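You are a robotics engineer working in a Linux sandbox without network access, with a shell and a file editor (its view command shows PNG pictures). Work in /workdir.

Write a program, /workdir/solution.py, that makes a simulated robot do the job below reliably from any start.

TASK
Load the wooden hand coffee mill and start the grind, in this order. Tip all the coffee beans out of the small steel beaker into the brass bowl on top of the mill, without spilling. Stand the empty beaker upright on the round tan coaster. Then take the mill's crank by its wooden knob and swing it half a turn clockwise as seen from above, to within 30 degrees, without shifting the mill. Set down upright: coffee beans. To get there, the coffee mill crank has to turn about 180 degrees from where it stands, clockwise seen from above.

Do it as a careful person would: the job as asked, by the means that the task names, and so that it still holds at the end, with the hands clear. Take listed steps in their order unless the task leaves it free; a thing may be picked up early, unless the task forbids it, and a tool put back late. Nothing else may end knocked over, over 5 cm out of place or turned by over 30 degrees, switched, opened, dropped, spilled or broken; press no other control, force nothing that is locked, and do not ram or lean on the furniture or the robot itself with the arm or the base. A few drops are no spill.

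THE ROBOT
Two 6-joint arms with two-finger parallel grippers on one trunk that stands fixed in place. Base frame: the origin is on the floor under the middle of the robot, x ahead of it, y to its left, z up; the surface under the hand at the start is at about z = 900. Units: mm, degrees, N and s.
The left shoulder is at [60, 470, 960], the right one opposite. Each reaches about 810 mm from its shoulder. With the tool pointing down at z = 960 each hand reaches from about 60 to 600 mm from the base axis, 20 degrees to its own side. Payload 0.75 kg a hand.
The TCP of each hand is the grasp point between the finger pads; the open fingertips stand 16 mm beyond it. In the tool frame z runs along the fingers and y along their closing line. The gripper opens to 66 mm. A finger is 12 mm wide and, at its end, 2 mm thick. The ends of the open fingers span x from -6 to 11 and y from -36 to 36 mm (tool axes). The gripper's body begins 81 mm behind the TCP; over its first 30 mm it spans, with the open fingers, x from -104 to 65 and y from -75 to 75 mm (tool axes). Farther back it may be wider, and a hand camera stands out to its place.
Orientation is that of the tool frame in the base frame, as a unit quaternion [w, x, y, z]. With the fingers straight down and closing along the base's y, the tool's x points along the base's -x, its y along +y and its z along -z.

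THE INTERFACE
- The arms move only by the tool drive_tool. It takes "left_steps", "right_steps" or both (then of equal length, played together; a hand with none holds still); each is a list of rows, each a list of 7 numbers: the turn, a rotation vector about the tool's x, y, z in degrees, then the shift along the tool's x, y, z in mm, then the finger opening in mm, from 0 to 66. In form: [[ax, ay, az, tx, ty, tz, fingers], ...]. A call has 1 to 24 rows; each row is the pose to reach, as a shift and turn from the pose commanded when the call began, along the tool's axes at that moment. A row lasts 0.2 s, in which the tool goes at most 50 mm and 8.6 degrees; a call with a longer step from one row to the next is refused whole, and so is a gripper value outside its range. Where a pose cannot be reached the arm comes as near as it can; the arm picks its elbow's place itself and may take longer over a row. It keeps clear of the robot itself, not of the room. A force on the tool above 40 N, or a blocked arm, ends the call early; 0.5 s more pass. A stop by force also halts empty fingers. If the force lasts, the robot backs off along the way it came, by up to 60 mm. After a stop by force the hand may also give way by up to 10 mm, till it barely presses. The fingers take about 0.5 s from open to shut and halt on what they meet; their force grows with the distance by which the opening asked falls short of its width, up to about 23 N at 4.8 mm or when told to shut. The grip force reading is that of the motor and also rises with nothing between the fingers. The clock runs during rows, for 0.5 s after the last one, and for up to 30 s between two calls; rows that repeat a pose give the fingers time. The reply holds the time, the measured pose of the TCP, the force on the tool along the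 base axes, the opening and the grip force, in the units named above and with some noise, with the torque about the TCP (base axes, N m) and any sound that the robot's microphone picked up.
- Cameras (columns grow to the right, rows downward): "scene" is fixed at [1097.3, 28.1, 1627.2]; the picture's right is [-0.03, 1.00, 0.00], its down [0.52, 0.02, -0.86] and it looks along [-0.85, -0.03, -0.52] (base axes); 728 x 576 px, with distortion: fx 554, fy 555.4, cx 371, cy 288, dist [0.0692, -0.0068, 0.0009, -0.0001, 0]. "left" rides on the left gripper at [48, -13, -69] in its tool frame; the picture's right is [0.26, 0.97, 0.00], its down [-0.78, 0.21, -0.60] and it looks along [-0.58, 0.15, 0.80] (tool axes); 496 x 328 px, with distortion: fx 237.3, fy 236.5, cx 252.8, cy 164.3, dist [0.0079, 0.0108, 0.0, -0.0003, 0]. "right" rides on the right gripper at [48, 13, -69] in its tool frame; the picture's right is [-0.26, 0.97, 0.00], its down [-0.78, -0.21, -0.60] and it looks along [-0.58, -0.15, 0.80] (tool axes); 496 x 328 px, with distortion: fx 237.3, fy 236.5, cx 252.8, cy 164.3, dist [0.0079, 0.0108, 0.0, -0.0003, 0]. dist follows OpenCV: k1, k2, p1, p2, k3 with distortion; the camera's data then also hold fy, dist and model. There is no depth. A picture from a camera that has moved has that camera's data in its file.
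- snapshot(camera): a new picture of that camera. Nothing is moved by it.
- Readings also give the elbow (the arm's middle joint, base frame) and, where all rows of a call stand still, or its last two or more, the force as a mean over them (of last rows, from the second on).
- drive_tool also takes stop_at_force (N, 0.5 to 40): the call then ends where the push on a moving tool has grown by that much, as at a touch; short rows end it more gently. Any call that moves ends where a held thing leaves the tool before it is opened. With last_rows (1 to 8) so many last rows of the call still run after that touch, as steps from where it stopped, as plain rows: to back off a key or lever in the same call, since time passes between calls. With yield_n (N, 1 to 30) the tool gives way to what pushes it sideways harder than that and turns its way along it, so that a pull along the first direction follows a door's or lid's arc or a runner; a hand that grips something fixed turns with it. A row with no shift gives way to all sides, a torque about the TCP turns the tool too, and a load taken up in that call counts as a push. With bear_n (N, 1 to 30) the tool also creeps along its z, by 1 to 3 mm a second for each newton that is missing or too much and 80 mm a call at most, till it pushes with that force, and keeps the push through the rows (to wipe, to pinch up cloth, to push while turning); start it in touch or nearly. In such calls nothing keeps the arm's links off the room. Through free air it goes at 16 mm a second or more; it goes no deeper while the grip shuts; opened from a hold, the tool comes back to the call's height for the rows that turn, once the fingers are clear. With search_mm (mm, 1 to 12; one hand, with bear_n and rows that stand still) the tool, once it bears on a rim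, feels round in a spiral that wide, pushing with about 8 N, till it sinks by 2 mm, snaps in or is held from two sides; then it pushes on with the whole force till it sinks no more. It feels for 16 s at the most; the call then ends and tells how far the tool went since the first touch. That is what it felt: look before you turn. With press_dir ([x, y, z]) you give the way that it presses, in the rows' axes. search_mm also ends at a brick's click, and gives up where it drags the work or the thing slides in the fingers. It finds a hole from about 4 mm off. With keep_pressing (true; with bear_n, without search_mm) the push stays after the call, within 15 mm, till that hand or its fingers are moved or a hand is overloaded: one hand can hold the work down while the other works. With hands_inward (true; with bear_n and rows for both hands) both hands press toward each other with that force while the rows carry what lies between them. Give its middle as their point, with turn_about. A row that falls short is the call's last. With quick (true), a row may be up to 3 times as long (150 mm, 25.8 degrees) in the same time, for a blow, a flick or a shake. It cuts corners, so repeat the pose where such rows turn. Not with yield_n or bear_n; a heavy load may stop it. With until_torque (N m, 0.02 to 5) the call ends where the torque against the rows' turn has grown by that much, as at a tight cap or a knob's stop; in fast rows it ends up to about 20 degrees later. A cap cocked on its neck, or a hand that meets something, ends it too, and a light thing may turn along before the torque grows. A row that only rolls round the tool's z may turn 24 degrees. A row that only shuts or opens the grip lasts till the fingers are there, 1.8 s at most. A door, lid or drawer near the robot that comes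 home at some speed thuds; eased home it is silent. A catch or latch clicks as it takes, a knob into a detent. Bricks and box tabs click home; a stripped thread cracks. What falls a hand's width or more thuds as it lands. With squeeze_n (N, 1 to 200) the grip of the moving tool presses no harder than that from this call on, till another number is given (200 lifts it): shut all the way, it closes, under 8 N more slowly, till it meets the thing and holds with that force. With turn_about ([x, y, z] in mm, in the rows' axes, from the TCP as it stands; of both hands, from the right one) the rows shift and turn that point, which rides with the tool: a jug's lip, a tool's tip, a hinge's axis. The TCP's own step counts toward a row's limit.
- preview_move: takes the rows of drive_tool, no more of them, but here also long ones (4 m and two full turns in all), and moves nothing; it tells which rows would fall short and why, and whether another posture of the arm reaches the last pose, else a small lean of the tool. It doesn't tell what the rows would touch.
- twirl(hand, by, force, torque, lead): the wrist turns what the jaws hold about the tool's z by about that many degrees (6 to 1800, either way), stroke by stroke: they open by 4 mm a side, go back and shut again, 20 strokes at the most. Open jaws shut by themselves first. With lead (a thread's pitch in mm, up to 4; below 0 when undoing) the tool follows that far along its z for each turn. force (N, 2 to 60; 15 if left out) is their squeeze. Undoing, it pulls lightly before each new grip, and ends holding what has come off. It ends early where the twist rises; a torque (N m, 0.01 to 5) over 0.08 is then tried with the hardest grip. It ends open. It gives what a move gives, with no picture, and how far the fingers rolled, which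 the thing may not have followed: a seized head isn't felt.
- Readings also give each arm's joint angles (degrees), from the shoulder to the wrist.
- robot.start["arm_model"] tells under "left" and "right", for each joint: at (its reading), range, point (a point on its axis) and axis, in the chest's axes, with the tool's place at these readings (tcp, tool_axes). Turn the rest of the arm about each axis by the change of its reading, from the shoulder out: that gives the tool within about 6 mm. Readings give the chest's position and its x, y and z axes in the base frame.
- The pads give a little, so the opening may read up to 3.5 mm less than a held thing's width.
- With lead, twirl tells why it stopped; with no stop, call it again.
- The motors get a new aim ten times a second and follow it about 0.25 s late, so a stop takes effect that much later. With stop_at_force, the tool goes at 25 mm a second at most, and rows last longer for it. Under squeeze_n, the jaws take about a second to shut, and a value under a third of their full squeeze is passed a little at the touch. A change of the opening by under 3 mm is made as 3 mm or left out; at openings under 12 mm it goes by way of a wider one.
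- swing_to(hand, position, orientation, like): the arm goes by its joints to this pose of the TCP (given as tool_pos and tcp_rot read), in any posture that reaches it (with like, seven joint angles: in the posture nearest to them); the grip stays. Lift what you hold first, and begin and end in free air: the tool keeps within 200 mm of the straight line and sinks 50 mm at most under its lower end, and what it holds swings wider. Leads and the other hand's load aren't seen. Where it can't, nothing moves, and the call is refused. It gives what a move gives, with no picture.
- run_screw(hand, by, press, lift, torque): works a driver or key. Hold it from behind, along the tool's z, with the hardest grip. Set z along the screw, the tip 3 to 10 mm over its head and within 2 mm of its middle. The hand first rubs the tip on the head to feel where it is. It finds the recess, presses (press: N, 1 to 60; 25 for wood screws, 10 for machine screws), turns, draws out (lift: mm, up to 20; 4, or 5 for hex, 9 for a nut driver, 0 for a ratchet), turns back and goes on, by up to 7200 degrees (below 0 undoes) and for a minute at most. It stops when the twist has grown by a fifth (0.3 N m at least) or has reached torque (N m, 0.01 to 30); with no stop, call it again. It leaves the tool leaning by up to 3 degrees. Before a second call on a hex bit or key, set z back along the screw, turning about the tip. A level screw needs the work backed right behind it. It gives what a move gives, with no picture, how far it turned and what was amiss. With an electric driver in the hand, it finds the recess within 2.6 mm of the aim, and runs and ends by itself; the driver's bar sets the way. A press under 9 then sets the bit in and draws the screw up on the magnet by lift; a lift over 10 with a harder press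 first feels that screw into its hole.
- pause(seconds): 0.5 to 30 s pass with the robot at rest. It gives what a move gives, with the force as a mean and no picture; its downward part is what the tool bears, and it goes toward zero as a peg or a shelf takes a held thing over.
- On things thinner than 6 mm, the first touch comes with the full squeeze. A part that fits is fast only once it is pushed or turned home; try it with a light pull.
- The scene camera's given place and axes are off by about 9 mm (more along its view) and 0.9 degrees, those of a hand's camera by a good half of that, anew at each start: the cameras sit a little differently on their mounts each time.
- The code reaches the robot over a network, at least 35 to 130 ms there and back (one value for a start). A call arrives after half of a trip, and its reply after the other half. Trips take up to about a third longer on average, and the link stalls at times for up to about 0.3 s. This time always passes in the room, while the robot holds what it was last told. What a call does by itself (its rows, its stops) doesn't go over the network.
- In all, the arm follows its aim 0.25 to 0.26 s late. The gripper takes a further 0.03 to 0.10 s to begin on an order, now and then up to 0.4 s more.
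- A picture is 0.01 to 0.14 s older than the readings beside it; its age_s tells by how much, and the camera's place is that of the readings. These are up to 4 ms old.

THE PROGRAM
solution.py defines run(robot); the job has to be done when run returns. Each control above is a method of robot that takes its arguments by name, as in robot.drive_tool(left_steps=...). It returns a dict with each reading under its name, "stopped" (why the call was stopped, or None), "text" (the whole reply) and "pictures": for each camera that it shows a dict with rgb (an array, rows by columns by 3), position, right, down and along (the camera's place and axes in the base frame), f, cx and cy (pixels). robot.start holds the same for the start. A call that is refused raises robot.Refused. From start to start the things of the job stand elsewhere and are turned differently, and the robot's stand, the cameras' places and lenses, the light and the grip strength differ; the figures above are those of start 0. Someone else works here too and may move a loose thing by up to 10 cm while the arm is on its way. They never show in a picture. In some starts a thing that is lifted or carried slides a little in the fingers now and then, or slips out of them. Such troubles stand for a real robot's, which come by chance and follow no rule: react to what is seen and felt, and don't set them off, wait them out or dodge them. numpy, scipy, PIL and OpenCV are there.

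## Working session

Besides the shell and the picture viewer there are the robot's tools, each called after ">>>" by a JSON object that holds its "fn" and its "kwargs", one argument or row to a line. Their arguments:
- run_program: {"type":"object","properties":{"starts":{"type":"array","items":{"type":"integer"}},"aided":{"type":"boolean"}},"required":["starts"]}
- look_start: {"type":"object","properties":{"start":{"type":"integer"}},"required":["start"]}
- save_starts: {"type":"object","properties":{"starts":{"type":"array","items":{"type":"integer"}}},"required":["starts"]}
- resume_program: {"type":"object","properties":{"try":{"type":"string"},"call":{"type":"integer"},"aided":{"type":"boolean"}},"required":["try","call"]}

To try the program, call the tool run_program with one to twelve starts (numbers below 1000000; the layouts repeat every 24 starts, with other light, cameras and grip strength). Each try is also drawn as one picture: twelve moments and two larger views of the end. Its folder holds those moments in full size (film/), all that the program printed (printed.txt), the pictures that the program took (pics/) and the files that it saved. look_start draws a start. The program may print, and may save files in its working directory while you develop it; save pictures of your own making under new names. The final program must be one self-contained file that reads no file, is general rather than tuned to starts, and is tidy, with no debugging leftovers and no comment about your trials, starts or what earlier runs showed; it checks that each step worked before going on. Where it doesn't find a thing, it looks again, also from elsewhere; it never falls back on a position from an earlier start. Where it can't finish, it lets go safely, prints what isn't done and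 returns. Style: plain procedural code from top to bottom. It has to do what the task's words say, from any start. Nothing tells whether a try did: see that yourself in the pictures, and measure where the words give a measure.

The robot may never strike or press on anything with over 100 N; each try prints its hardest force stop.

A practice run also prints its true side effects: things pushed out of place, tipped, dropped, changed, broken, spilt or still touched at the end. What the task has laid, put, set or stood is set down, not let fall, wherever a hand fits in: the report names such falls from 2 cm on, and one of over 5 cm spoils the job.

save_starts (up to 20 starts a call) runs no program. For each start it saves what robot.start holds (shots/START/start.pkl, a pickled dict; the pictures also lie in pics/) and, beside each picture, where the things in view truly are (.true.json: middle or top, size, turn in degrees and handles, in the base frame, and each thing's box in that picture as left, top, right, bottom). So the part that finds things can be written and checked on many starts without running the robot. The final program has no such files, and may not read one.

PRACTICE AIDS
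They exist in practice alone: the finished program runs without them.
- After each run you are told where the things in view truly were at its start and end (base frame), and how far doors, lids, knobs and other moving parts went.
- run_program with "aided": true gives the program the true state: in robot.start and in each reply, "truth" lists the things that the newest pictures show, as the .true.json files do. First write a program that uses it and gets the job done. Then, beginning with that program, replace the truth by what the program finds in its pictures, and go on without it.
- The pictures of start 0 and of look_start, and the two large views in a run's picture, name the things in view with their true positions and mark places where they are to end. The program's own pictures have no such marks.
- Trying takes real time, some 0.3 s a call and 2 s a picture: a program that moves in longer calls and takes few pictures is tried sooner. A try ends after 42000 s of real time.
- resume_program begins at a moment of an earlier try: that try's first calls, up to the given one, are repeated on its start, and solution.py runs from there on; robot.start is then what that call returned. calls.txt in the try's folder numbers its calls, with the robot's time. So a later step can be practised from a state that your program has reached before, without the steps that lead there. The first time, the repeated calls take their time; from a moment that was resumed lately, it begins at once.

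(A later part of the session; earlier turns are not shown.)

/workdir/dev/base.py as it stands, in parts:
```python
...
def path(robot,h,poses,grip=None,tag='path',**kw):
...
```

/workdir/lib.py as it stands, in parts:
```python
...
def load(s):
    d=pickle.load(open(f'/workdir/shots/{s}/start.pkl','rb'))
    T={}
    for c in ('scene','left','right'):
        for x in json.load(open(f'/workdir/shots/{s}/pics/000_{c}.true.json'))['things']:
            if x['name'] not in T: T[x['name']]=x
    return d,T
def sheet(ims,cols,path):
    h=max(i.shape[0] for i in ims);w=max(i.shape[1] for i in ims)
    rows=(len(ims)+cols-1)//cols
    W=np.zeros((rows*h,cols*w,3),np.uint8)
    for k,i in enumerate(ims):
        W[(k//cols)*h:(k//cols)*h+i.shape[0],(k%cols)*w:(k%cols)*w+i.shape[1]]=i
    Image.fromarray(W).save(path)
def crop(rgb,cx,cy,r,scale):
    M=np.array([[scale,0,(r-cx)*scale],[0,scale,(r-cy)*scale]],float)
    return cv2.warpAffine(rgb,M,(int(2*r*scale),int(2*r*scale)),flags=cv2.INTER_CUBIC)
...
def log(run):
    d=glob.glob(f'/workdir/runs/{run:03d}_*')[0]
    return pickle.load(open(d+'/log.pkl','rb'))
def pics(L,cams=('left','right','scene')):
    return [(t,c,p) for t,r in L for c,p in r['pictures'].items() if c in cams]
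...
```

View /tmp/a.png

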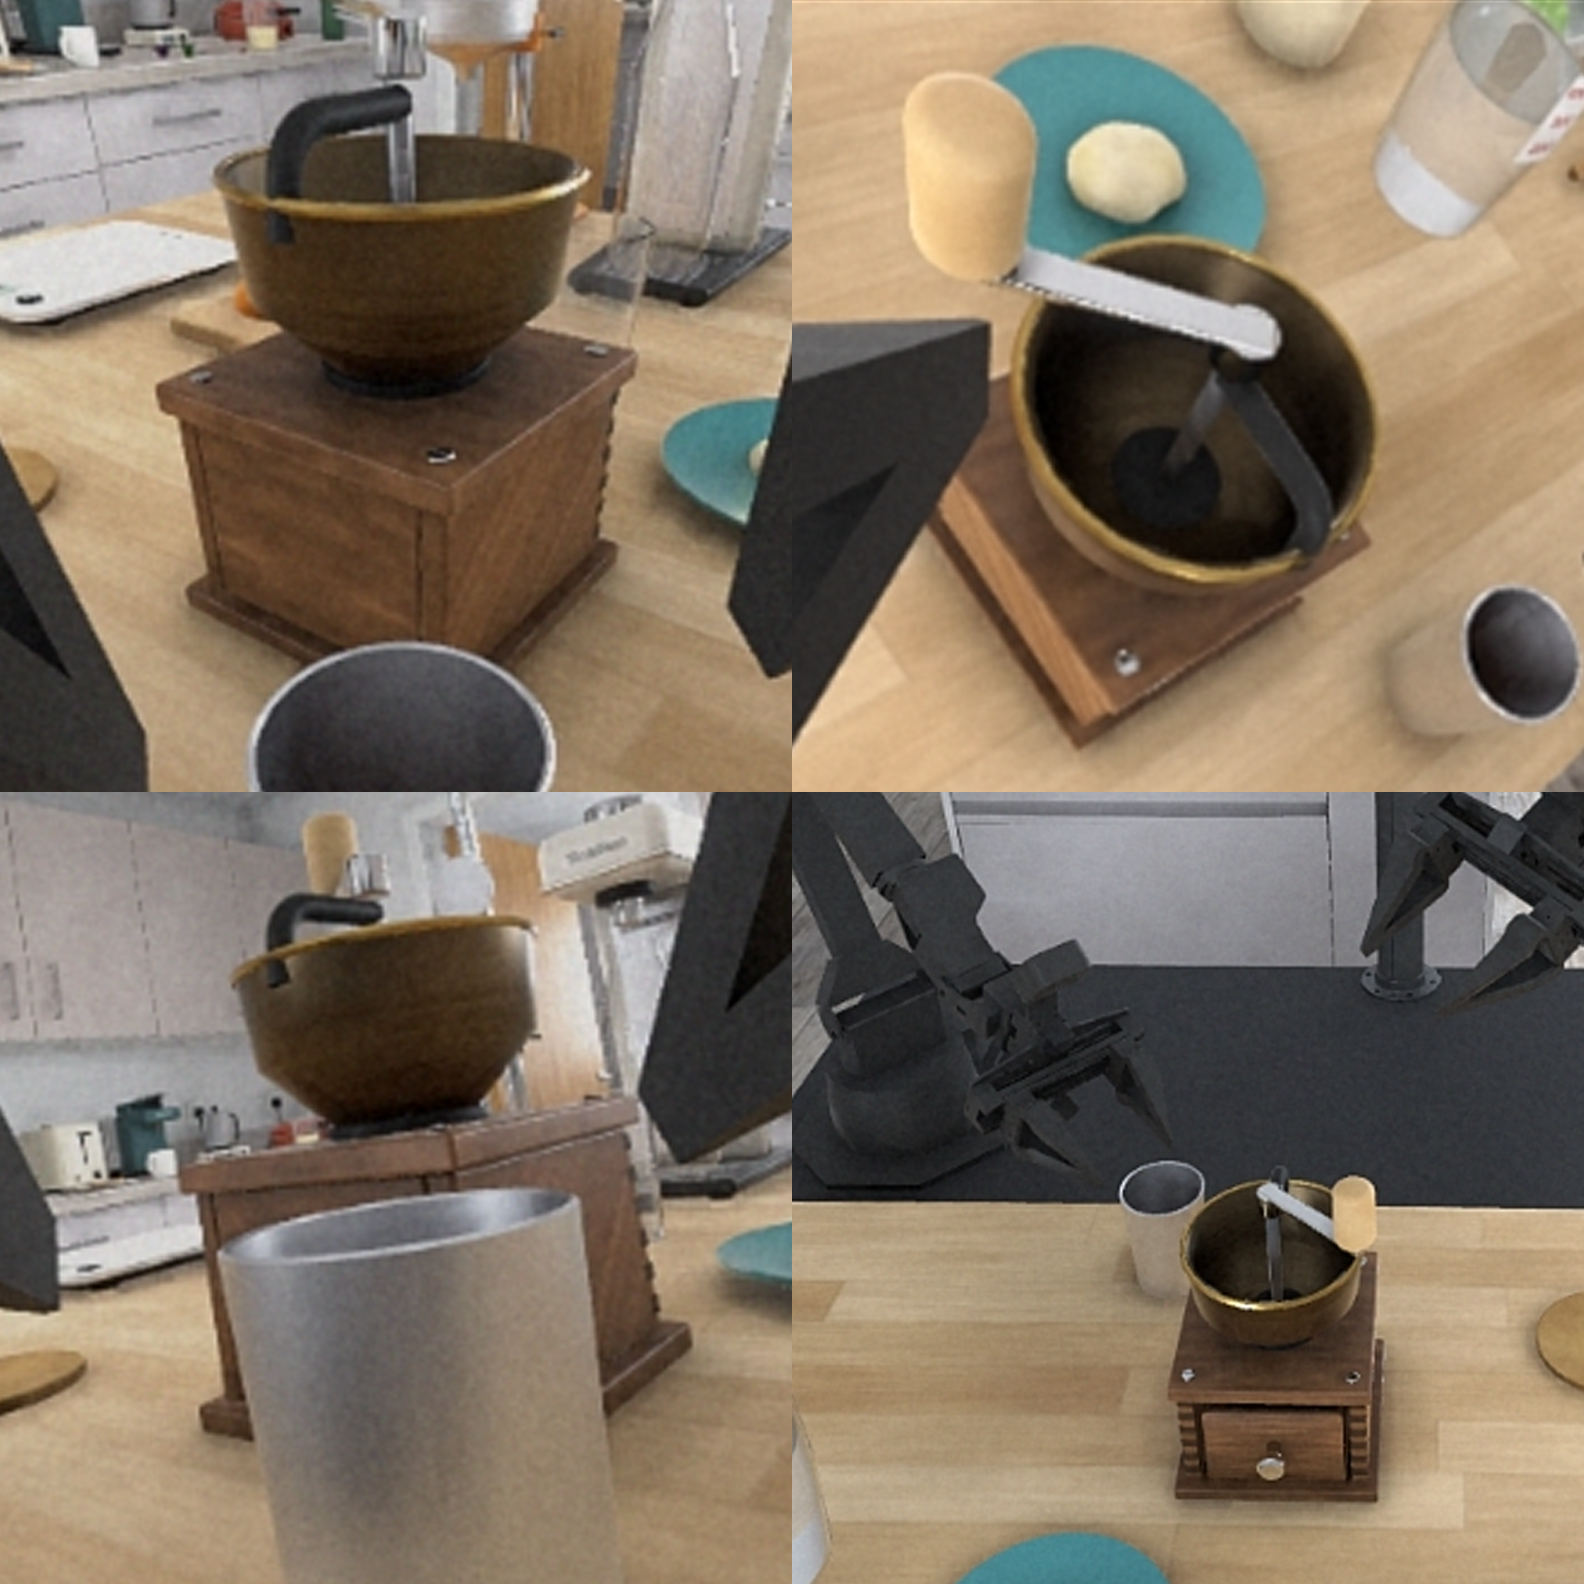

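```bash
cd /workdir; cat > dev/vis0.py <<'EOF'
import numpy as np, cv2
from scipy.spatial.transform import Rotation as Rot
def unit(v):
    v=np.asarray(v,float); return v/np.maximum(np.linalg.norm(v,axis=-1,keepdims=True),1e-9)
def rv(v): return Rot.from_rotvec(v).as_matrix()
def rz(d): return rv([0,0,np.radians(d)])
def view_of(p):
    A=np.array([p['right'],p['down'],p['along']],float); u,_,vt=np.linalg.svd(A)
    img=np.log(cv2.GaussianBlur(p['rgb'].astype(np.float32),(0,0),0.6)+40)
    return dict(R=u@vt,c=np.array(p['position'],float),f=np.array([p['f'],p.get('fy',p['f'])]),pp=np.array([p['cx'],p['cy']])-OFF,dist=np.array(p.get('dist',[0]*5),float),img=img,rgb=p['rgb'])
OFF=0.0
def project(v,P):
    Q=(P-v['c'])@v['R'].T
    z=np.maximum(Q[...,2],1.0); x=Q[...,0]/z; y=Q[...,1]/z
    k1,k2,p1,p2,k3=v['dist']; r2=np.minimum(x*x+y*y,3); g=1+r2*(k1+r2*(k2+r2*k3))
    return np.stack([x*g+2*p1*x*y+p2*(r2+2*x*x),y*g+p1*(r2+2*y*y)+2*p2*x*y],-1)*v['f']+v['pp']
def sample(img,uv):
    uv=uv.astype(np.float32); s=uv.shape[:-1]; uv=uv.reshape(s[0],-1,2)
    return cv2.remap(img,uv,None,cv2.INTER_LINEAR,borderMode=cv2.BORDER_REPLICATE).reshape(*s,-1)
# solids: (kind,r0,z0,r1,z1,x,y)
def solid_edges(s,eye,sel=None):
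    kind,r0,z0,r1,z1,x,y=s; o=np.array([x,y,0.]); P=[];T=[];ok=[]
    e=eye-o
    if kind=='box':
        k=np.linspace(-0.92,0.92,12)
        for q in range(4):
            n=rz(90*q)[:,0]; t=rz(90*q)[:,1]
            side=e@n>r0
            for z,cap in ((z0,e[2]<z0),(z1,e[2]>z1)):
                P.append(o+n*r0+k[:,None]*t*r0+[0,0,z]);T.append(np.tile(t,(12,1)));ok.append(np.full(12,side or cap))
            m=max(1,int((z1-z0)/8)); zz=z0+(np.arange(m)+.5)/m*(z1-z0)
            P.append(o+(n+t)*r0+zz[:,None]*[0,0,1]);T.append(np.tile([0,0,1.],(m,1)));ok.append(np.full(m,side!=(e@t>r0)))
    else:
        sl=(r1-r0)/(z1-z0); re=r0+sl*(e[2]-z0); d=np.hypot(e[0],e[1]); a0=np.arctan2(e[1],e[0])
        a=np.arange(48)*np.pi/24; n=np.stack([np.cos(a),np.sin(a),0*a],1); t=np.stack([-n[:,1],n[:,0],0*a],1)
        side=n@e>re
        for nm,r,z,cap in (('b',r0,z0,e[2]<z0),('t',r1,z1,e[2]>z1)):
            P.append(o+n*r+[0,0,z]);T.append(t);ok.append((side!=cap)&(nm in kind))
        m=max(1,int(np.hypot(z1-z0,r1-r0)/5)); k=(np.arange(m)+.5)/m
        for sg in (1,-1):
            b=a0+sg*np.arccos(np.clip(re/d,-1,1)); nb=np.array([np.cos(b),np.sin(b),0])
            P.append(o+nb*(r0+(r1-r0)*k[:,None])+(z0+(z1-z0)*k[:,None])*[0,0,1]);T.append(np.tile(unit(nb*sl+[0,0,1]),(m,1)));ok.append(np.full(m,abs(re)<d))
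    return np.vstack(P),np.vstack(T),np.concatenate(ok)
def planes(s):
    kind,r0,z0,r1,z1,x,y=s; n=4 if kind=='box' else 24
    a=np.arange(n)*2*np.pi/n; sl=(r1-r0)/(z1-z0)
    N=np.stack([np.cos(a),np.sin(a),np.full(n,-sl)],1); d=r0-sl*z0+N[:,:2]@[x,y]
    return np.vstack([N,[0,0,1],[0,0,-1]]),np.r_[d,z1,-z0]
def hidden(P,eye,s,grow=-0.8):
    N,d=planes(s); a=P@N.T-d-grow; b=(eye-P)@N.T; b=np.where(abs(b)<1e-9,1e-9,b); t=-a/b
    return np.maximum(np.where(b<0,t,0).max(1),0)<np.where(b>0,t,1).min(1)
def model_edges(M,eye):
    E=[solid_edges(s,eye) for s in M]
    P,T,ok=[np.concatenate([e[i] for e in E]) for i in range(3)]
    for s in M: ok=ok&~hidden(P,eye,s)
    return P,T,ok
def normals(v,P,T):
    uv=project(v,P); t=unit(project(v,P+T*0.2)-uv); return uv,np.stack([t[:,1],-t[:,0]],1)
def find_edges(v,uv,n,reach):
    s=np.arange(-reach-1,reach+1.01,0.5); t=np.stack([-n[:,1],n[:,0]],1)
    pr=sum(sample(v['img'],uv[:,None]+s[None,:,None]*n[:,None]+k*t[:,None]) for k in (-1,0,1))/3
    g=np.linalg.norm(pr[:,2:]-pr[:,:-2],axis=2); s=s[1:-1]
    peak=(g[:,1:-1]>=g[:,:-2])&(g[:,1:-1]>g[:,2:])
    sc=peak*np.sqrt(g[:,1:-1])*np.exp(-0.5*(s[1:-1]/(0.7*reach))**2)
    i=sc.argmax(1)+1; j=np.arange(len(i)); a,b,c=g[j,i-1],g[j,i],g[j,i+1]
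    off=s[i]+0.5*np.clip(0.5*(a-c)/np.minimum(a-2*b+c,-1e-6),-1,1)
    h,w=v['img'].shape[:2]
    ins=(uv[:,0]>2)&(uv[:,1]>2)&(uv[:,0]<w-3)&(uv[:,1]<h-3)
    if 'mask' in v: ins&=sample(v['mask'],uv[:,None])[:,0,0]<0.5
    return off,np.clip(b/0.12,0,1)*(sc.max(1)>0)*ins
def fit(v,M,R,t,sig_t=20,sig_r=3,reaches=(8,6,4,3,2,2),about=None):
    x=np.zeros(6); R0,t0=R,t; pri=np.diag(np.r_[1/np.radians(np.ones(3)*sig_r)**2,1/(np.ones(3)*sig_t)**2])
    ab=t0 if about is None else about
    for reach in reaches:
        P,T,ok=model_edges(M,R.T@(v['c']-t)); P,T=P[ok],T[ok]
        uv,n=normals(v,P@R.T+t,T@R.T); off,w=find_edges(v,uv,n,reach); tg=uv+n*off[:,None]
        def res(x):
            D=rv(x[:3]); return ((project(v,(P@R0.T+t0-ab)@D.T+ab+x[3:])-tg)*n).sum(1)
        for it in range(4):
            r=res(x); J=np.stack([(res(x+e)-r)/e.sum() for e in np.diag([1e-4]*3+[1e-2]*3)],1)
            sg=max(0.5,reach/4); ww=w/(1+(r/sg)**2)/(sg*2)**2
            x=x-np.linalg.solve(J.T@(J*ww[:,None])+pri,J.T@(ww*r)+pri@x)
        D=rv(x[:3]); R=D@R0; t=D@(t0-ab)+ab+x[3:]
    r=res(x)
    return R,t,float((w*(abs(r)<1)).sum()/max(1,(w>0).sum()))
def overlay(v,items,scale=3,r=None,centre=None):
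    from lib import crop
    U=[]
    for M,R,t in items:
        P,T,ok=model_edges(M,R.T@(v['c']-t)); U.append(project(v,P[ok]@R.T+t))
    U=np.vstack(U); c=(U.max(0)+U.min(0))/2 if centre is None else np.array(centre); r=r or (U.max(0)-U.min(0)).max()/2+8
    sc=scale if scale<20 else scale/(2*r)
    im=crop(v['rgb'],c[0],c[1],r,sc)
    for u in (U-c+r)*sc: cv2.circle(im,(int(round(u[0])),int(round(u[1]))),1,(0,255,0),-1)
    return im
def mill_model(q):
    hb,zb,hw,zw,ht,zt,r0,z0,r1,z1,r2,z2,r3,z3=q
    return [('box',hb,0,hb,zb,0,0),('box',hw,zb,hw,zw,0,0),('box',ht,zw,ht,zt,0,0),('',r0,z0,r1,z1,0,0),('b',r1,z1,r2,z2,0,0),('tb',r3,z2,r3,z3,0,0)]
Q0=[65,8,59,88,64,98,24,103,50,127,53,156,55,159]
EOF
cat > dev/t1.py <<'EOF'
import sys; sys.path[:0]=['/workdir','/workdir/dev']
from lib import *; from vis0 import *
L=log(3); P={t:p for t,c,p in pics(L[1:])}
ims=[];M=mill_model(Q0)
for k in ['look1_right','look2_right','mill1_left','mill4_left','mill3_left','mill4_scene']:
    v=view_of(P[k]); R,t=np.eye(3),np.array([470,-63,900.])
    R,t,q=fit(v,M,R,t,reaches=(16,12,10,8,6,4,3,2),about=v['c'])
    print(k,t.round(1),np.degrees(Rot.from_matrix(R).as_rotvec()).round(1),q)
    ims.append(overlay(v,[(M,R,t)],520))
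sheet(ims,3,'/tmp/a.png')
EOF
python3 dev/t1.py
```

```text
look1_right [458.  -73.2 890.5] [ 0.5  2.6 -1.1] 0.5745579453765369
look2_right [467.1 -76.  892.1] [-0.8  3.1  0.6] 0.5180938097895408
mill1_left [475.3 -64.3 906.6] [ 0.2 -2.2 -0.4] 0.6603512850674715
mill4_left [481.7 -65.6 902.7] [-0.5 -1.2 -0.8] 0.7240697467137897
mill3_left [482.3 -59.1 905.8] [ 2.3 -1.7 -0.9] 0.7056116948933362
mill4_scene [467.1 -57.8 901.6] [1.1 0.  0.5] 0.6699126914695457
```

View /tmp/a.png

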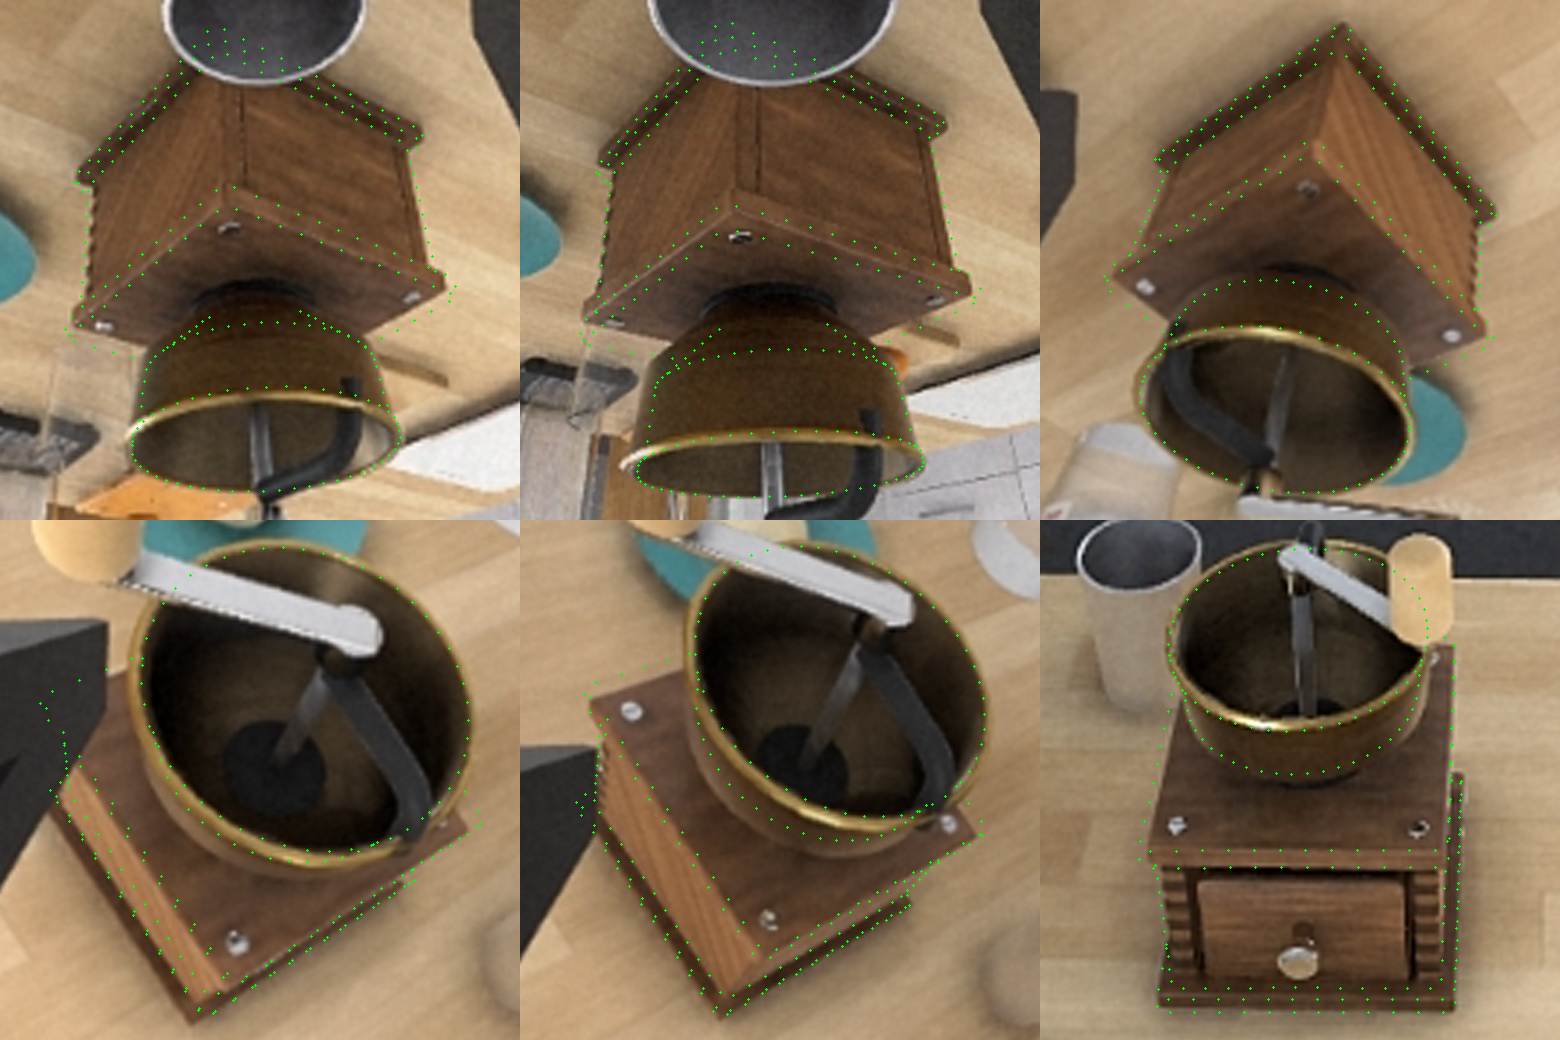

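```bash
cd /workdir; python3 - <<'EOF'
s=open('dev/vis0.py').read()
s=s.replace("""    if kind=='box':
        k=""","""    if kind=='ring':
        a=np.arange(64)*np.pi/32; n=np.stack([np.cos(a),np.sin(a),0*a],1); t=np.stack([-n[:,1],n[:,0],0*a],1)
        c=n*r0+[0,0,z0]; w=unit(np.cross(t,c-e))*r1
        P=[o+c+w,o+c-w];T=[t,t];ok=[np.ones(128,bool)]
    elif kind=='box':
        k=""")
s=s.replace("for s in M: ok=ok&~hidden(P,eye,s)","for s in M:\n        if s[0]!='ring': ok=ok&~hidden(P,eye,s)")
s=s.replace("('b',r1,z1,r2,z2,0,0),('tb',r3,z2,r3,z3,0,0)]","('',r1,z1,r2,z2-3,0,0),('ring',r3,z2,z3,0,0,0)]").replace("Q0=[65,8,59,88,64,98,24,103,50,127,53,156,55,159]","Q0=[65,7,58,88,62,96,26,103,50,125,54,158,55,2]")
s+='''
def bundle(obs,make,q,free,iters=6,reach=(3,2.5,2,2,1.5,1.5,1.5,1.5),qs=3):
    q=np.array(q,float)
    for it in range(iters):
        H=np.eye(len(free))/qs**2;g=np.zeros(len(free));Q=[]
        for o in obs:
            v=o['v'];R,t,qq=fit(v,make(q),o['R'],o['t'],sig_t=50,sig_r=o.get('sr',10),reaches=(reach[it],)*2);o['R'],o['t'],o['q']=R,t,qq;Q.append(qq)
            eye=R.T@(v['c']-t);P,T,ok=model_edges(make(q),eye)
            uv,n=normals(v,P[ok]@R.T+t,T[ok]@R.T);off,w=find_edges(v,uv,n,reach[it]);w=w/(1+(off/0.5)**2)
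            Jq=[]
            for i in free:
                q2=q.copy();q2[i]+=1e-3;P2=model_edges(make(q2),eye)[0]
                if len(P2)!=len(P): q2[i]-=2e-3;P2=2*P-model_edges(make(q2),eye)[0]
                Jq.append(((project(v,P2[ok]@R.T+t)-uv)*n).sum(1)/1e-3)
            Jq=np.array(Jq).T
            Jp=np.array([((project(v,P[ok]@R.T@rv(e[:3]).T+t+e[3:])-uv)*n).sum(1)/e.sum() for e in np.diag([1e-4]*3+[1e-2]*3)]).T
            A=np.linalg.inv(Jp.T@(Jp*w[:,None])+np.diag([1/np.radians(o.get('sr',10))**2]*3+[1e-4]*3));B=Jq.T@(Jp*w[:,None])
            H+=Jq.T@(Jq*w[:,None])-B@A@B.T;g+=Jq.T@(w*off)-B@A@(Jp.T@(w*off))
        q[free]+=np.linalg.solve(H,g);print(it,q.round(2).tolist(),np.mean(Q).round(3))
    return q
'''
open('dev/vis0.py','w').write(s)
EOF
cat > dev/t2.py <<'EOF'
import sys; sys.path[:0]=['/workdir','/workdir/dev']
from lib import *; from vis0 import *
L=log(3); P={t:p for t,c,p in pics(L[1:])}
obs=[];M=mill_model(Q0)
for k in ['look1_right','look2_right','look3_right','look4_right','mill1_left','mill4_left','mill3_left']:
    v=view_of(P[k]); R,t,q=fit(v,M,np.eye(3),np.array([470,-63,900.]),reaches=(16,12,10,8,6,4,3,2),about=v['c'])
    obs.append(dict(v=v,R=R,t=t))
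for s in range(40):
    d,T=load(s); v=view_of(d['pictures']['scene']); m=T['coffee mill']; t0=np.array([*m['centre'][:2],900.]);R0=rz(m['yaw']-90)
    best=max((fit(v,M,R0,t0+v['R'][0]*a+v['R'][1]*b,sig_r=1,reaches=(8,6,4,3,2)) for a,b in [(0,0),(12,0),(-12,0),(0,12),(0,-12)]),key=lambda f:f[2])
    if best[2]>0.55: obs.append(dict(v=v,R=best[0],t=best[1],sr=1,t0=t0,R0=R0))
print(len(obs))
q=bundle(obs,mill_model,Q0,list(range(1,14)),8)
E=np.array([o['v']['R']@(o['t']-o['t0']) for o in obs if 't0' in o]);print('scene err cam frame',E.mean(0),E.std(0))
E=np.array([np.degrees(Rot.from_matrix(o['R']@o['R0'].T).as_rotvec()) for o in obs if 't0' in o]);print(E.mean(0),E.std(0))
sheet([overlay(o['v'],[(mill_model(q),o['R'],o['t'])],520) for o in [obs[i] for i in (1,3,4,5,8,12)]],3,'/tmp/a.png')
EOF
time python3 dev/t2.py
```

```text
44
0 [65.0, 8.28, 58.0, 88.73, 61.94, 96.24, 25.94, 103.06, 49.83, 123.79, 53.74, 159.19, 55.08, 2.0] 0.664
1 [65.0, 9.06, 58.01, 89.12, 61.93, 96.46, 25.82, 103.2, 49.78, 123.36, 53.47, 159.97, 55.16, 2.01] 0.692
2 [65.0, 9.41, 58.0, 89.05, 61.93, 96.5, 25.73, 103.31, 49.77, 123.12, 53.2, 160.28, 55.22, 2.05] 0.726
3 [65.0, 9.57, 57.99, 88.84, 61.95, 96.49, 25.76, 103.25, 49.75, 122.83, 52.95, 160.42, 55.26, 2.08] 0.73
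4 [65.0, 9.67, 57.98, 88.52, 61.97, 96.46, 25.83, 103.18, 49.7, 122.8, 52.83, 160.45, 55.31, 2.11] 0.774
5 [65.0, 9.71, 57.97, 88.16, 61.99, 96.39, 25.92, 103.08, 49.62, 122.76, 52.75, 160.4, 55.34, 2.14] 0.78
6 [65.0, 9.71, 57.96, 87.8, 62.01, 96.34, 25.91, 103.15, 49.57, 122.7, 52.65, 160.33, 55.36, 2.15] 0.783
7 [65.0, 9.73, 57.96, 87.46, 62.03, 96.34, 25.92, 103.2, 49.53, 122.76, 52.57, 160.3, 55.38, 2.17] 0.786
scene err cam frame [ 0.72297996 -0.03992815 12.80623934] [ 9.60683335  8.10569414 14.73772993]
[-0.09730752  0.18954164 -0.02094886] [0.64500636 0.83028704 0.59839237]
real	0m17.512s
user	0m17.336s
sys	0m0.320s
```

View /tmp/a.png

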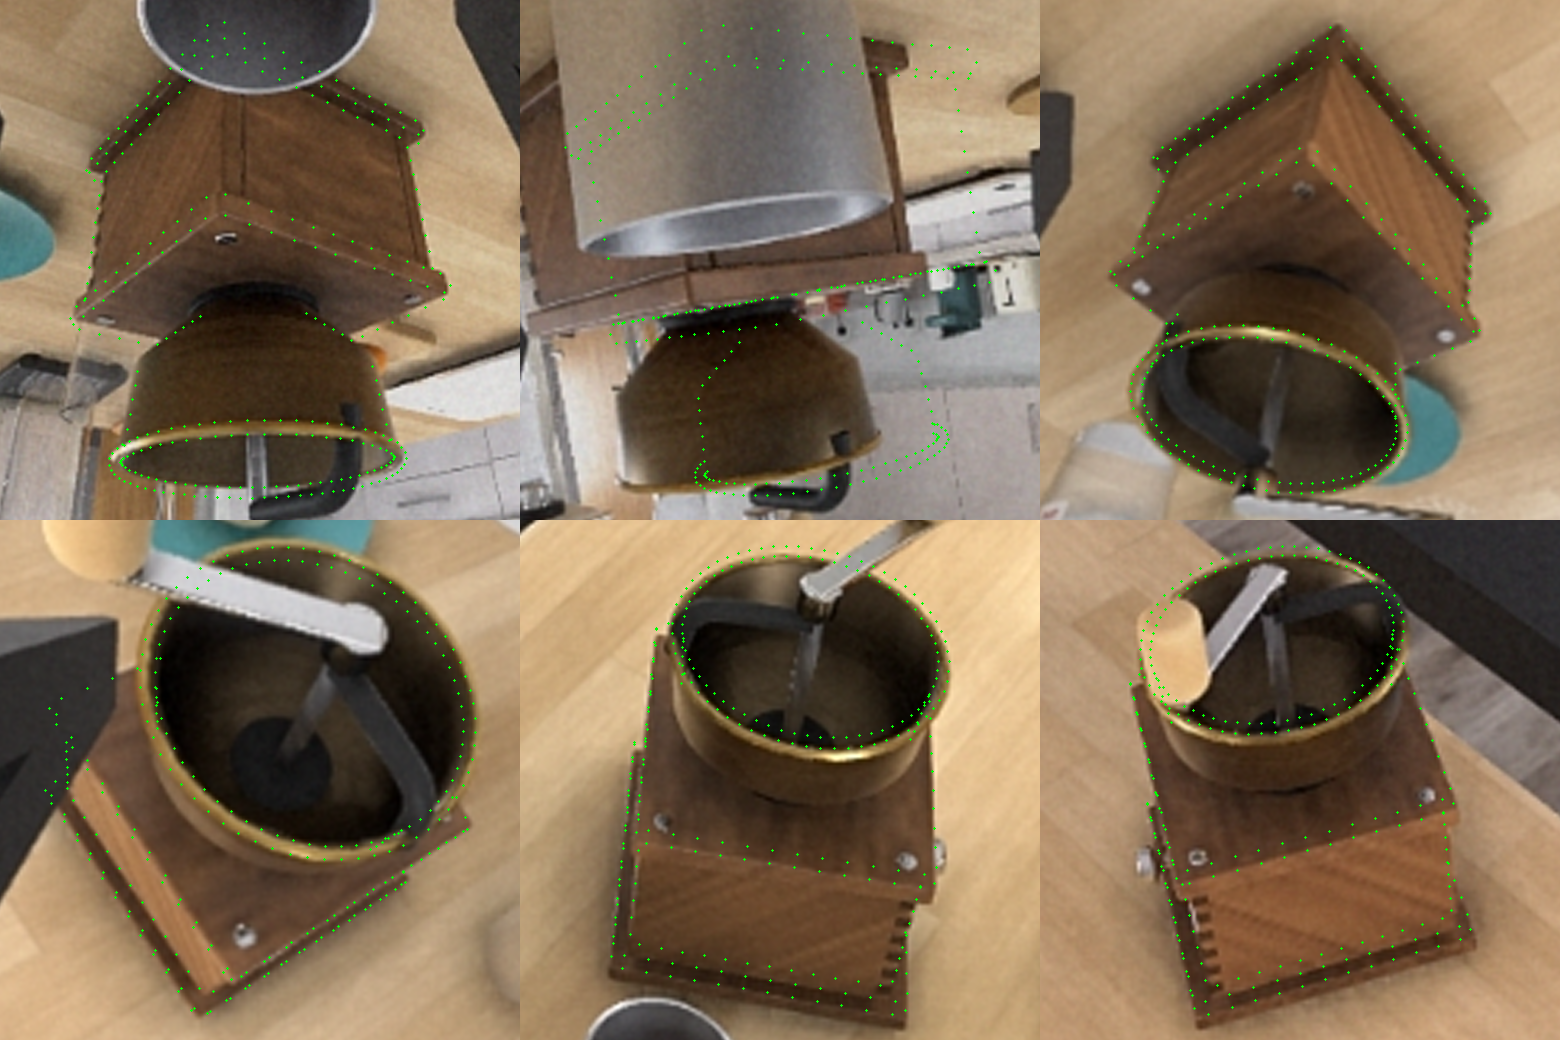

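```bash
cd /workdir; python3 -c "
from lib import *
import sys; sys.path[:0]=['dev']
from vis0 import *
L=log(3)
P={t:p for t,c,p in pics(L[1:])}
g=lambda im:(255*(im/255.)**0.55).astype(np.uint8)
ims=[g(crop(P['start_right']['rgb'],135,175,70,3.6)),g(crop(P['start_right']['rgb'],370,140,70,3.6)),g(crop(P['g30_right']['rgb'],245,150,70,3.6))]
for s in (1,6):
    d,T=load(s); 
    for h in ('left','right'):
        p=d['pictures'][h];v=view_of(p);q=d[h+'_tcp_rot'];R=Rot.from_quat([*q[1:],q[0]]).as_matrix()
        print(s,h,(R.T@(v['c']-d[h+'_tool_pos'])).round(1),(v['R']@R).round(3).tolist(),v['pp'],v['f'],v['dist'])
        print(project(v,np.array([[4,-33,16],[-4,-33,16],[4,33,16],[-4,33,16]])@R.T+d[h+'_tool_pos']).round(0).tolist())
sheet(ims,3,'/tmp/a.png')
"
```

```text
1 left [ 48.1 -12.3 -69.1] [[0.257, 0.966, -0.0], [-0.777, 0.206, -0.595], [-0.575, 0.153, 0.804]] [252.8 164.3] [237.3 236.5] [ 0.0079  0.0108  0.     -0.0003  0.    ]
[[170.0, 110.0], [169.0, 128.0], [329.0, 148.0], [321.0, 162.0]]
1 right [ 49.1  12.6 -69.1] [[-0.256, 0.967, -0.002], [-0.775, -0.206, -0.597], [-0.578, -0.151, 0.802]] [252.8 164.3] [237.3 236.5] [ 0.0079  0.0108  0.     -0.0003  0.    ]
[[176.0, 149.0], [184.0, 164.0], [334.0, 112.0], [335.0, 130.0]]
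6 left [ 47.  -12.9 -69. ] [[0.257, 0.966, -0.001], [-0.776, 0.206, -0.596], [-0.576, 0.154, 0.803]] [252.8 164.3] [237.3 236.5] [ 0.0079  0.0108  0.     -0.0003  0.    ]
[[172.0, 108.0], [171.0, 126.0], [332.0, 146.0], [324.0, 161.0]]
6 right [ 45.9  12.9 -68.5] [[-0.254, 0.967, -0.001], [-0.775, -0.204, -0.597], [-0.578, -0.151, 0.802]] [252.8 164.3] [237.3 236.5] [ 0.0079  0.0108  0.     -0.0003  0.    ]
[[172.0, 144.0], [180.0, 159.0], [333.0, 105.0], [334.0, 124.0]]
```

View /tmp/a.png

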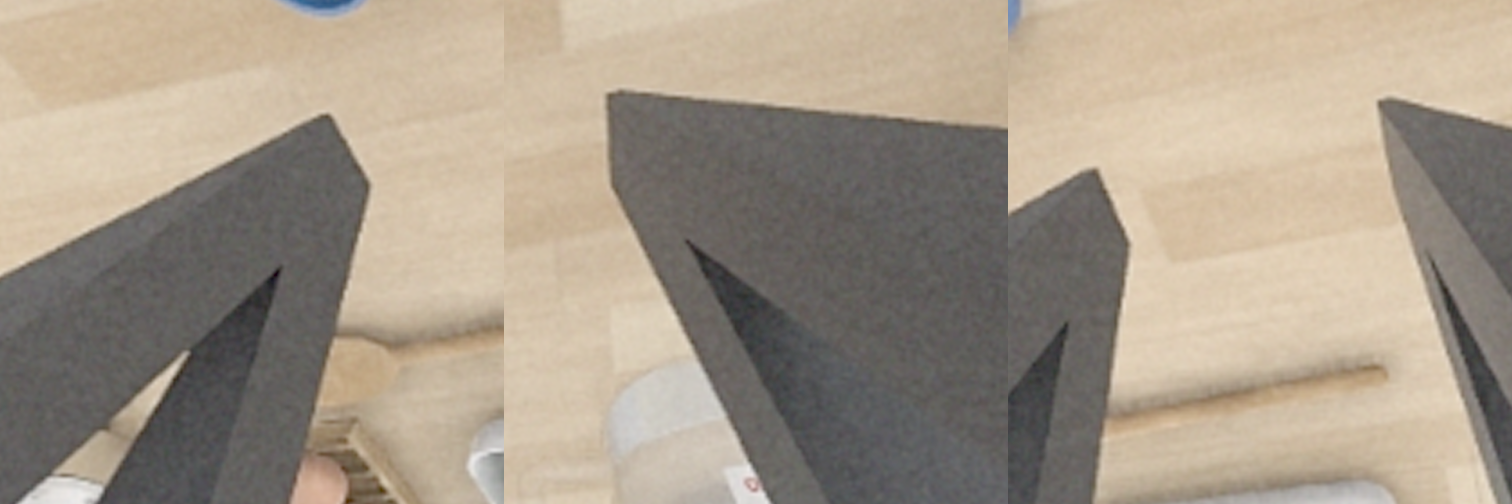

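```bash
cd /workdir; cat > dev/t3.py <<'EOF'
import sys; sys.path[:0]=['/workdir','/workdir/dev']
from lib import *; from vis0 import *
from scipy.optimize import least_squares
def fingers(q,w):
    xa,xb,zt,ka,kb,ko,th,yi,dz=q;P=[];T=[];N=[]
    for s in (-1,1):
        y=w/2+yi
        for A,B,n,k in (([xa,s*y,zt],[xb,s*y,zt-dz],[0,0,1],np.linspace(.25,.75,6)),
                    ([xb,s*y,zt-dz],[xb-kb*40,s*y,zt-40],[-1,0,0],np.linspace(.08,1,14)),
                    ([xa,s*(y+th),zt],[xa+ka*40,s*(y+th+ko*40),zt-40],[0,0,1],np.linspace(.08,.7,14))):
            A,B=np.array(A,float),np.array(B,float);P.append(A+k[:,None]*(B-A));T.append(np.tile(unit(B-A),(len(k),1)))
    return np.vstack(P),np.vstack(T)
def toolview(p,r,h):
    v=view_of(p);q=r[h+'_tcp_rot'];R=Rot.from_quat([*q[1:],q[0]]).as_matrix()
    v['c']=R.T@(v['c']-r[h+'_tool_pos']);v['R']=v['R']@R;v['img']=cv2.GaussianBlur(p['rgb'].astype(np.float32),(0,0),0.6)/150;return v
def moved(v,x): return dict(v,c=v['c']+x[3:],R=v['R']@rv(np.radians(x[:3])))
obs=[]
for s in range(40):
    d,T=load(s)
    for h in ('left','right'): obs.append(dict(v=toolview(d['pictures'][h],d,h),w=d[h+'_width'],x=np.zeros(6),h=h))
L=log(3)
for i,(t,r) in enumerate(L):
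    if t=='g30_right': obs.append(dict(v=toolview(r['pictures']['right'],L[i-1][1],'right'),w=30.1,share=1,x=np.zeros(6),h='right'))
q=np.array([6,-4,16,.25,.25,.45,2,0,0.])
def edges(o,x,reach):
    v=moved(o['v'],x);P,T=fingers(q,o['w']);uv,n=normals(v,P,T)
    s=np.arange(-reach-1,reach+1.01,.5);pr=sample(v['img'],uv[:,None]+s[None,:,None]*n[:,None]).mean(2)
    pol=np.concatenate([np.full(6,1),np.full(14,1),np.full(14,-1),np.full(6,-1),np.full(14,-1),np.full(14,1)])*POL
    g=(pr[:,2:]-pr[:,:-2])*pol[:,None];s=s[1:-1];dark=np.minimum(pr[:,2:],pr[:,:-2]);sc=g/(dark+.1)**1.0
    i=sc[:,1:-1].argmax(1)+1;j=np.arange(len(i))
    for _ in range(2): i=np.clip(i+(g[j,i+1]>g[j,i])*1-(g[j,i-1]>g[j,i])*1,1,len(s)-2)
    a,b,c=g[j,i-1],g[j,i],g[j,i+1];off=s[i]+.5*np.clip(.5*(a-c)/np.minimum(a-2*b+c,-1e-6),-1,1)
    o['tg']=uv+n*off[:,None];o['n']=n;o['wt']=np.clip(b/.12,0,1)
def res(o,x,q): return ((project(moved(o['v'],x),fingers(q,o['w'])[0])-o['tg'])*o['n']).sum(1)*o['wt']
SIG=np.array([.4]*3+[3.]*3)
POL=1
edges(obs[0],np.zeros(6),20);a=obs[0]['wt'].sum();POL=-1;edges(obs[0],np.zeros(6),20);POL=1 if a>obs[0]['wt'].sum() else -1;print('POL',POL)
for reach in (25,25,20,12,8,5,4,3,3,2,2,2):
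    H=np.diag(1/np.array([5,5,.01,1,1,1,3,.01,2])**2);g=np.zeros(len(q));rms=[]
    for o in obs:
        x=obs[o['share']]['x'] if 'share' in o else o['x']
        edges(o,x,reach);sg=max(.4,reach/6)
        for it in range(3):
            r=res(o,x,q);w=1/(1+(r/sg)**2)/sg**2/4;J=np.stack([(res(o,x+e*1e-3,q)-r)/1e-3 for e in np.eye(6)],1)
            A=np.linalg.inv(J.T@(J*w[:,None])+np.diag(SIG**-2))
            if 'share' not in o: x=x-A@(J.T@(w*r)+x/SIG**2)
        o['x']=x;r=res(o,x,q);Jq=np.stack([(res(o,x,q+e*1e-3)-r)/1e-3 for e in np.eye(len(q))],1);B=Jq.T@(J*w[:,None])
        if 'share' in o: B=B*0
        H+=Jq.T@(Jq*w[:,None])-B@A@B.T;g+=Jq.T@(w*r)-B@A@(J.T@(w*r)+x/SIG**2);rms.append(np.median(abs(r)))
    q=q-np.linalg.solve(H,g);print(reach,q.round(3).tolist(),np.round([np.median(rms),max(rms),rms[-1]],2))
np.set_printoptions(precision=2,suppress=True)
for h in ('left','right'):
    X=np.array([o['x'] for o in obs if o['h']==h]);C=np.array([o['v']['c']+o['x'][3:] for o in obs if o['h']==h]);G=np.array([o['v']['c'] for o in obs if o['h']==h])
    print(h,X.mean(0),X.std(0),'true',C.mean(0),C.std(0),'given',G.mean(0),G.std(0))
ims=[]
for o in [obs[i] for i in (0,1,13,31,30,80)]:
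    im=o['v']['rgb'].copy()
    for u in project(moved(o['v'],o['x']),fingers(q,o['w'])[0]): cv2.circle(im,(int(round(u[0])),int(round(u[1]))),1,(0,255,0),-1)
    ims.append(im)
sheet(ims,3,'/tmp/a.png')
EOF
time python3 dev/t3.py
```

```text
POL 1
25 [8.085, -1.945, 16.0, 0.226, 0.192, 0.372, 0.907, 0.0, 1.599] [1.6  7.67 3.54]
25 [9.119, -1.319, 16.0, 0.215, 0.178, 0.396, -0.884, -0.0, 1.767] [0.72 5.44 0.96]
20 [9.568, -1.092, 16.0, 0.205, 0.177, 0.424, -1.604, -0.0, 1.629] [0.59 6.28 0.94]
12 [9.804, -0.88, 15.999, 0.206, 0.18, 0.424, -1.757, -0.0, 1.251] [0.45 1.27 1.01]
8 [10.084, -0.64, 15.999, 0.21, 0.185, 0.412, -1.949, -0.0, 0.888] [0.34 1.13 1.13]
5 [10.391, -0.422, 15.999, 0.214, 0.189, 0.398, -2.269, -0.0, 0.537] [0.27 1.14 1.14]
4 [10.602, -0.25, 15.998, 0.218, 0.191, 0.387, -2.408, 0.0, 0.315] [0.23 1.05 1.05]
3 [10.803, -0.1, 15.998, 0.221, 0.192, 0.376, -2.574, 0.0, 0.178] [0.21 1.   1.  ]
3 [10.945, 0.03, 15.998, 0.223, 0.193, 0.369, -2.615, 0.001, 0.115] [0.2  1.02 1.02]
2 [11.079, 0.141, 15.997, 0.225, 0.193, 0.363, -2.682, 0.001, 0.056] [0.18 0.76 0.76]
2 [11.181, 0.231, 15.997, 0.226, 0.193, 0.361, -2.731, 0.0, 0.029] [0.18 0.78 0.78]
2 [11.275, 0.313, 15.997, 0.226, 0.193, 0.361, -2.777, 0.0, 0.033] [0.17 0.85 0.85]
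left [-0.53 -0.05  0.27  1.24  1.16  0.54] [0.24 0.22 0.26 3.58 2.84 4.12] true [ 49.02 -11.55 -68.47] [3.62 2.81 4.09] given [ 47.78 -12.71 -69.02] [0.4  0.31 0.16]
right [ 0.48  0.   -0.21  0.85 -1.3   0.45] [0.23 0.18 0.29 3.96 3.12 5.17] true [ 48.73  11.11 -68.79] [3.9  2.77 5.13] given [ 47.88  12.41 -69.24] [1.03 0.88 0.24]
real	0m6.709s
user	0m6.404s
sys	0m0.331s
```

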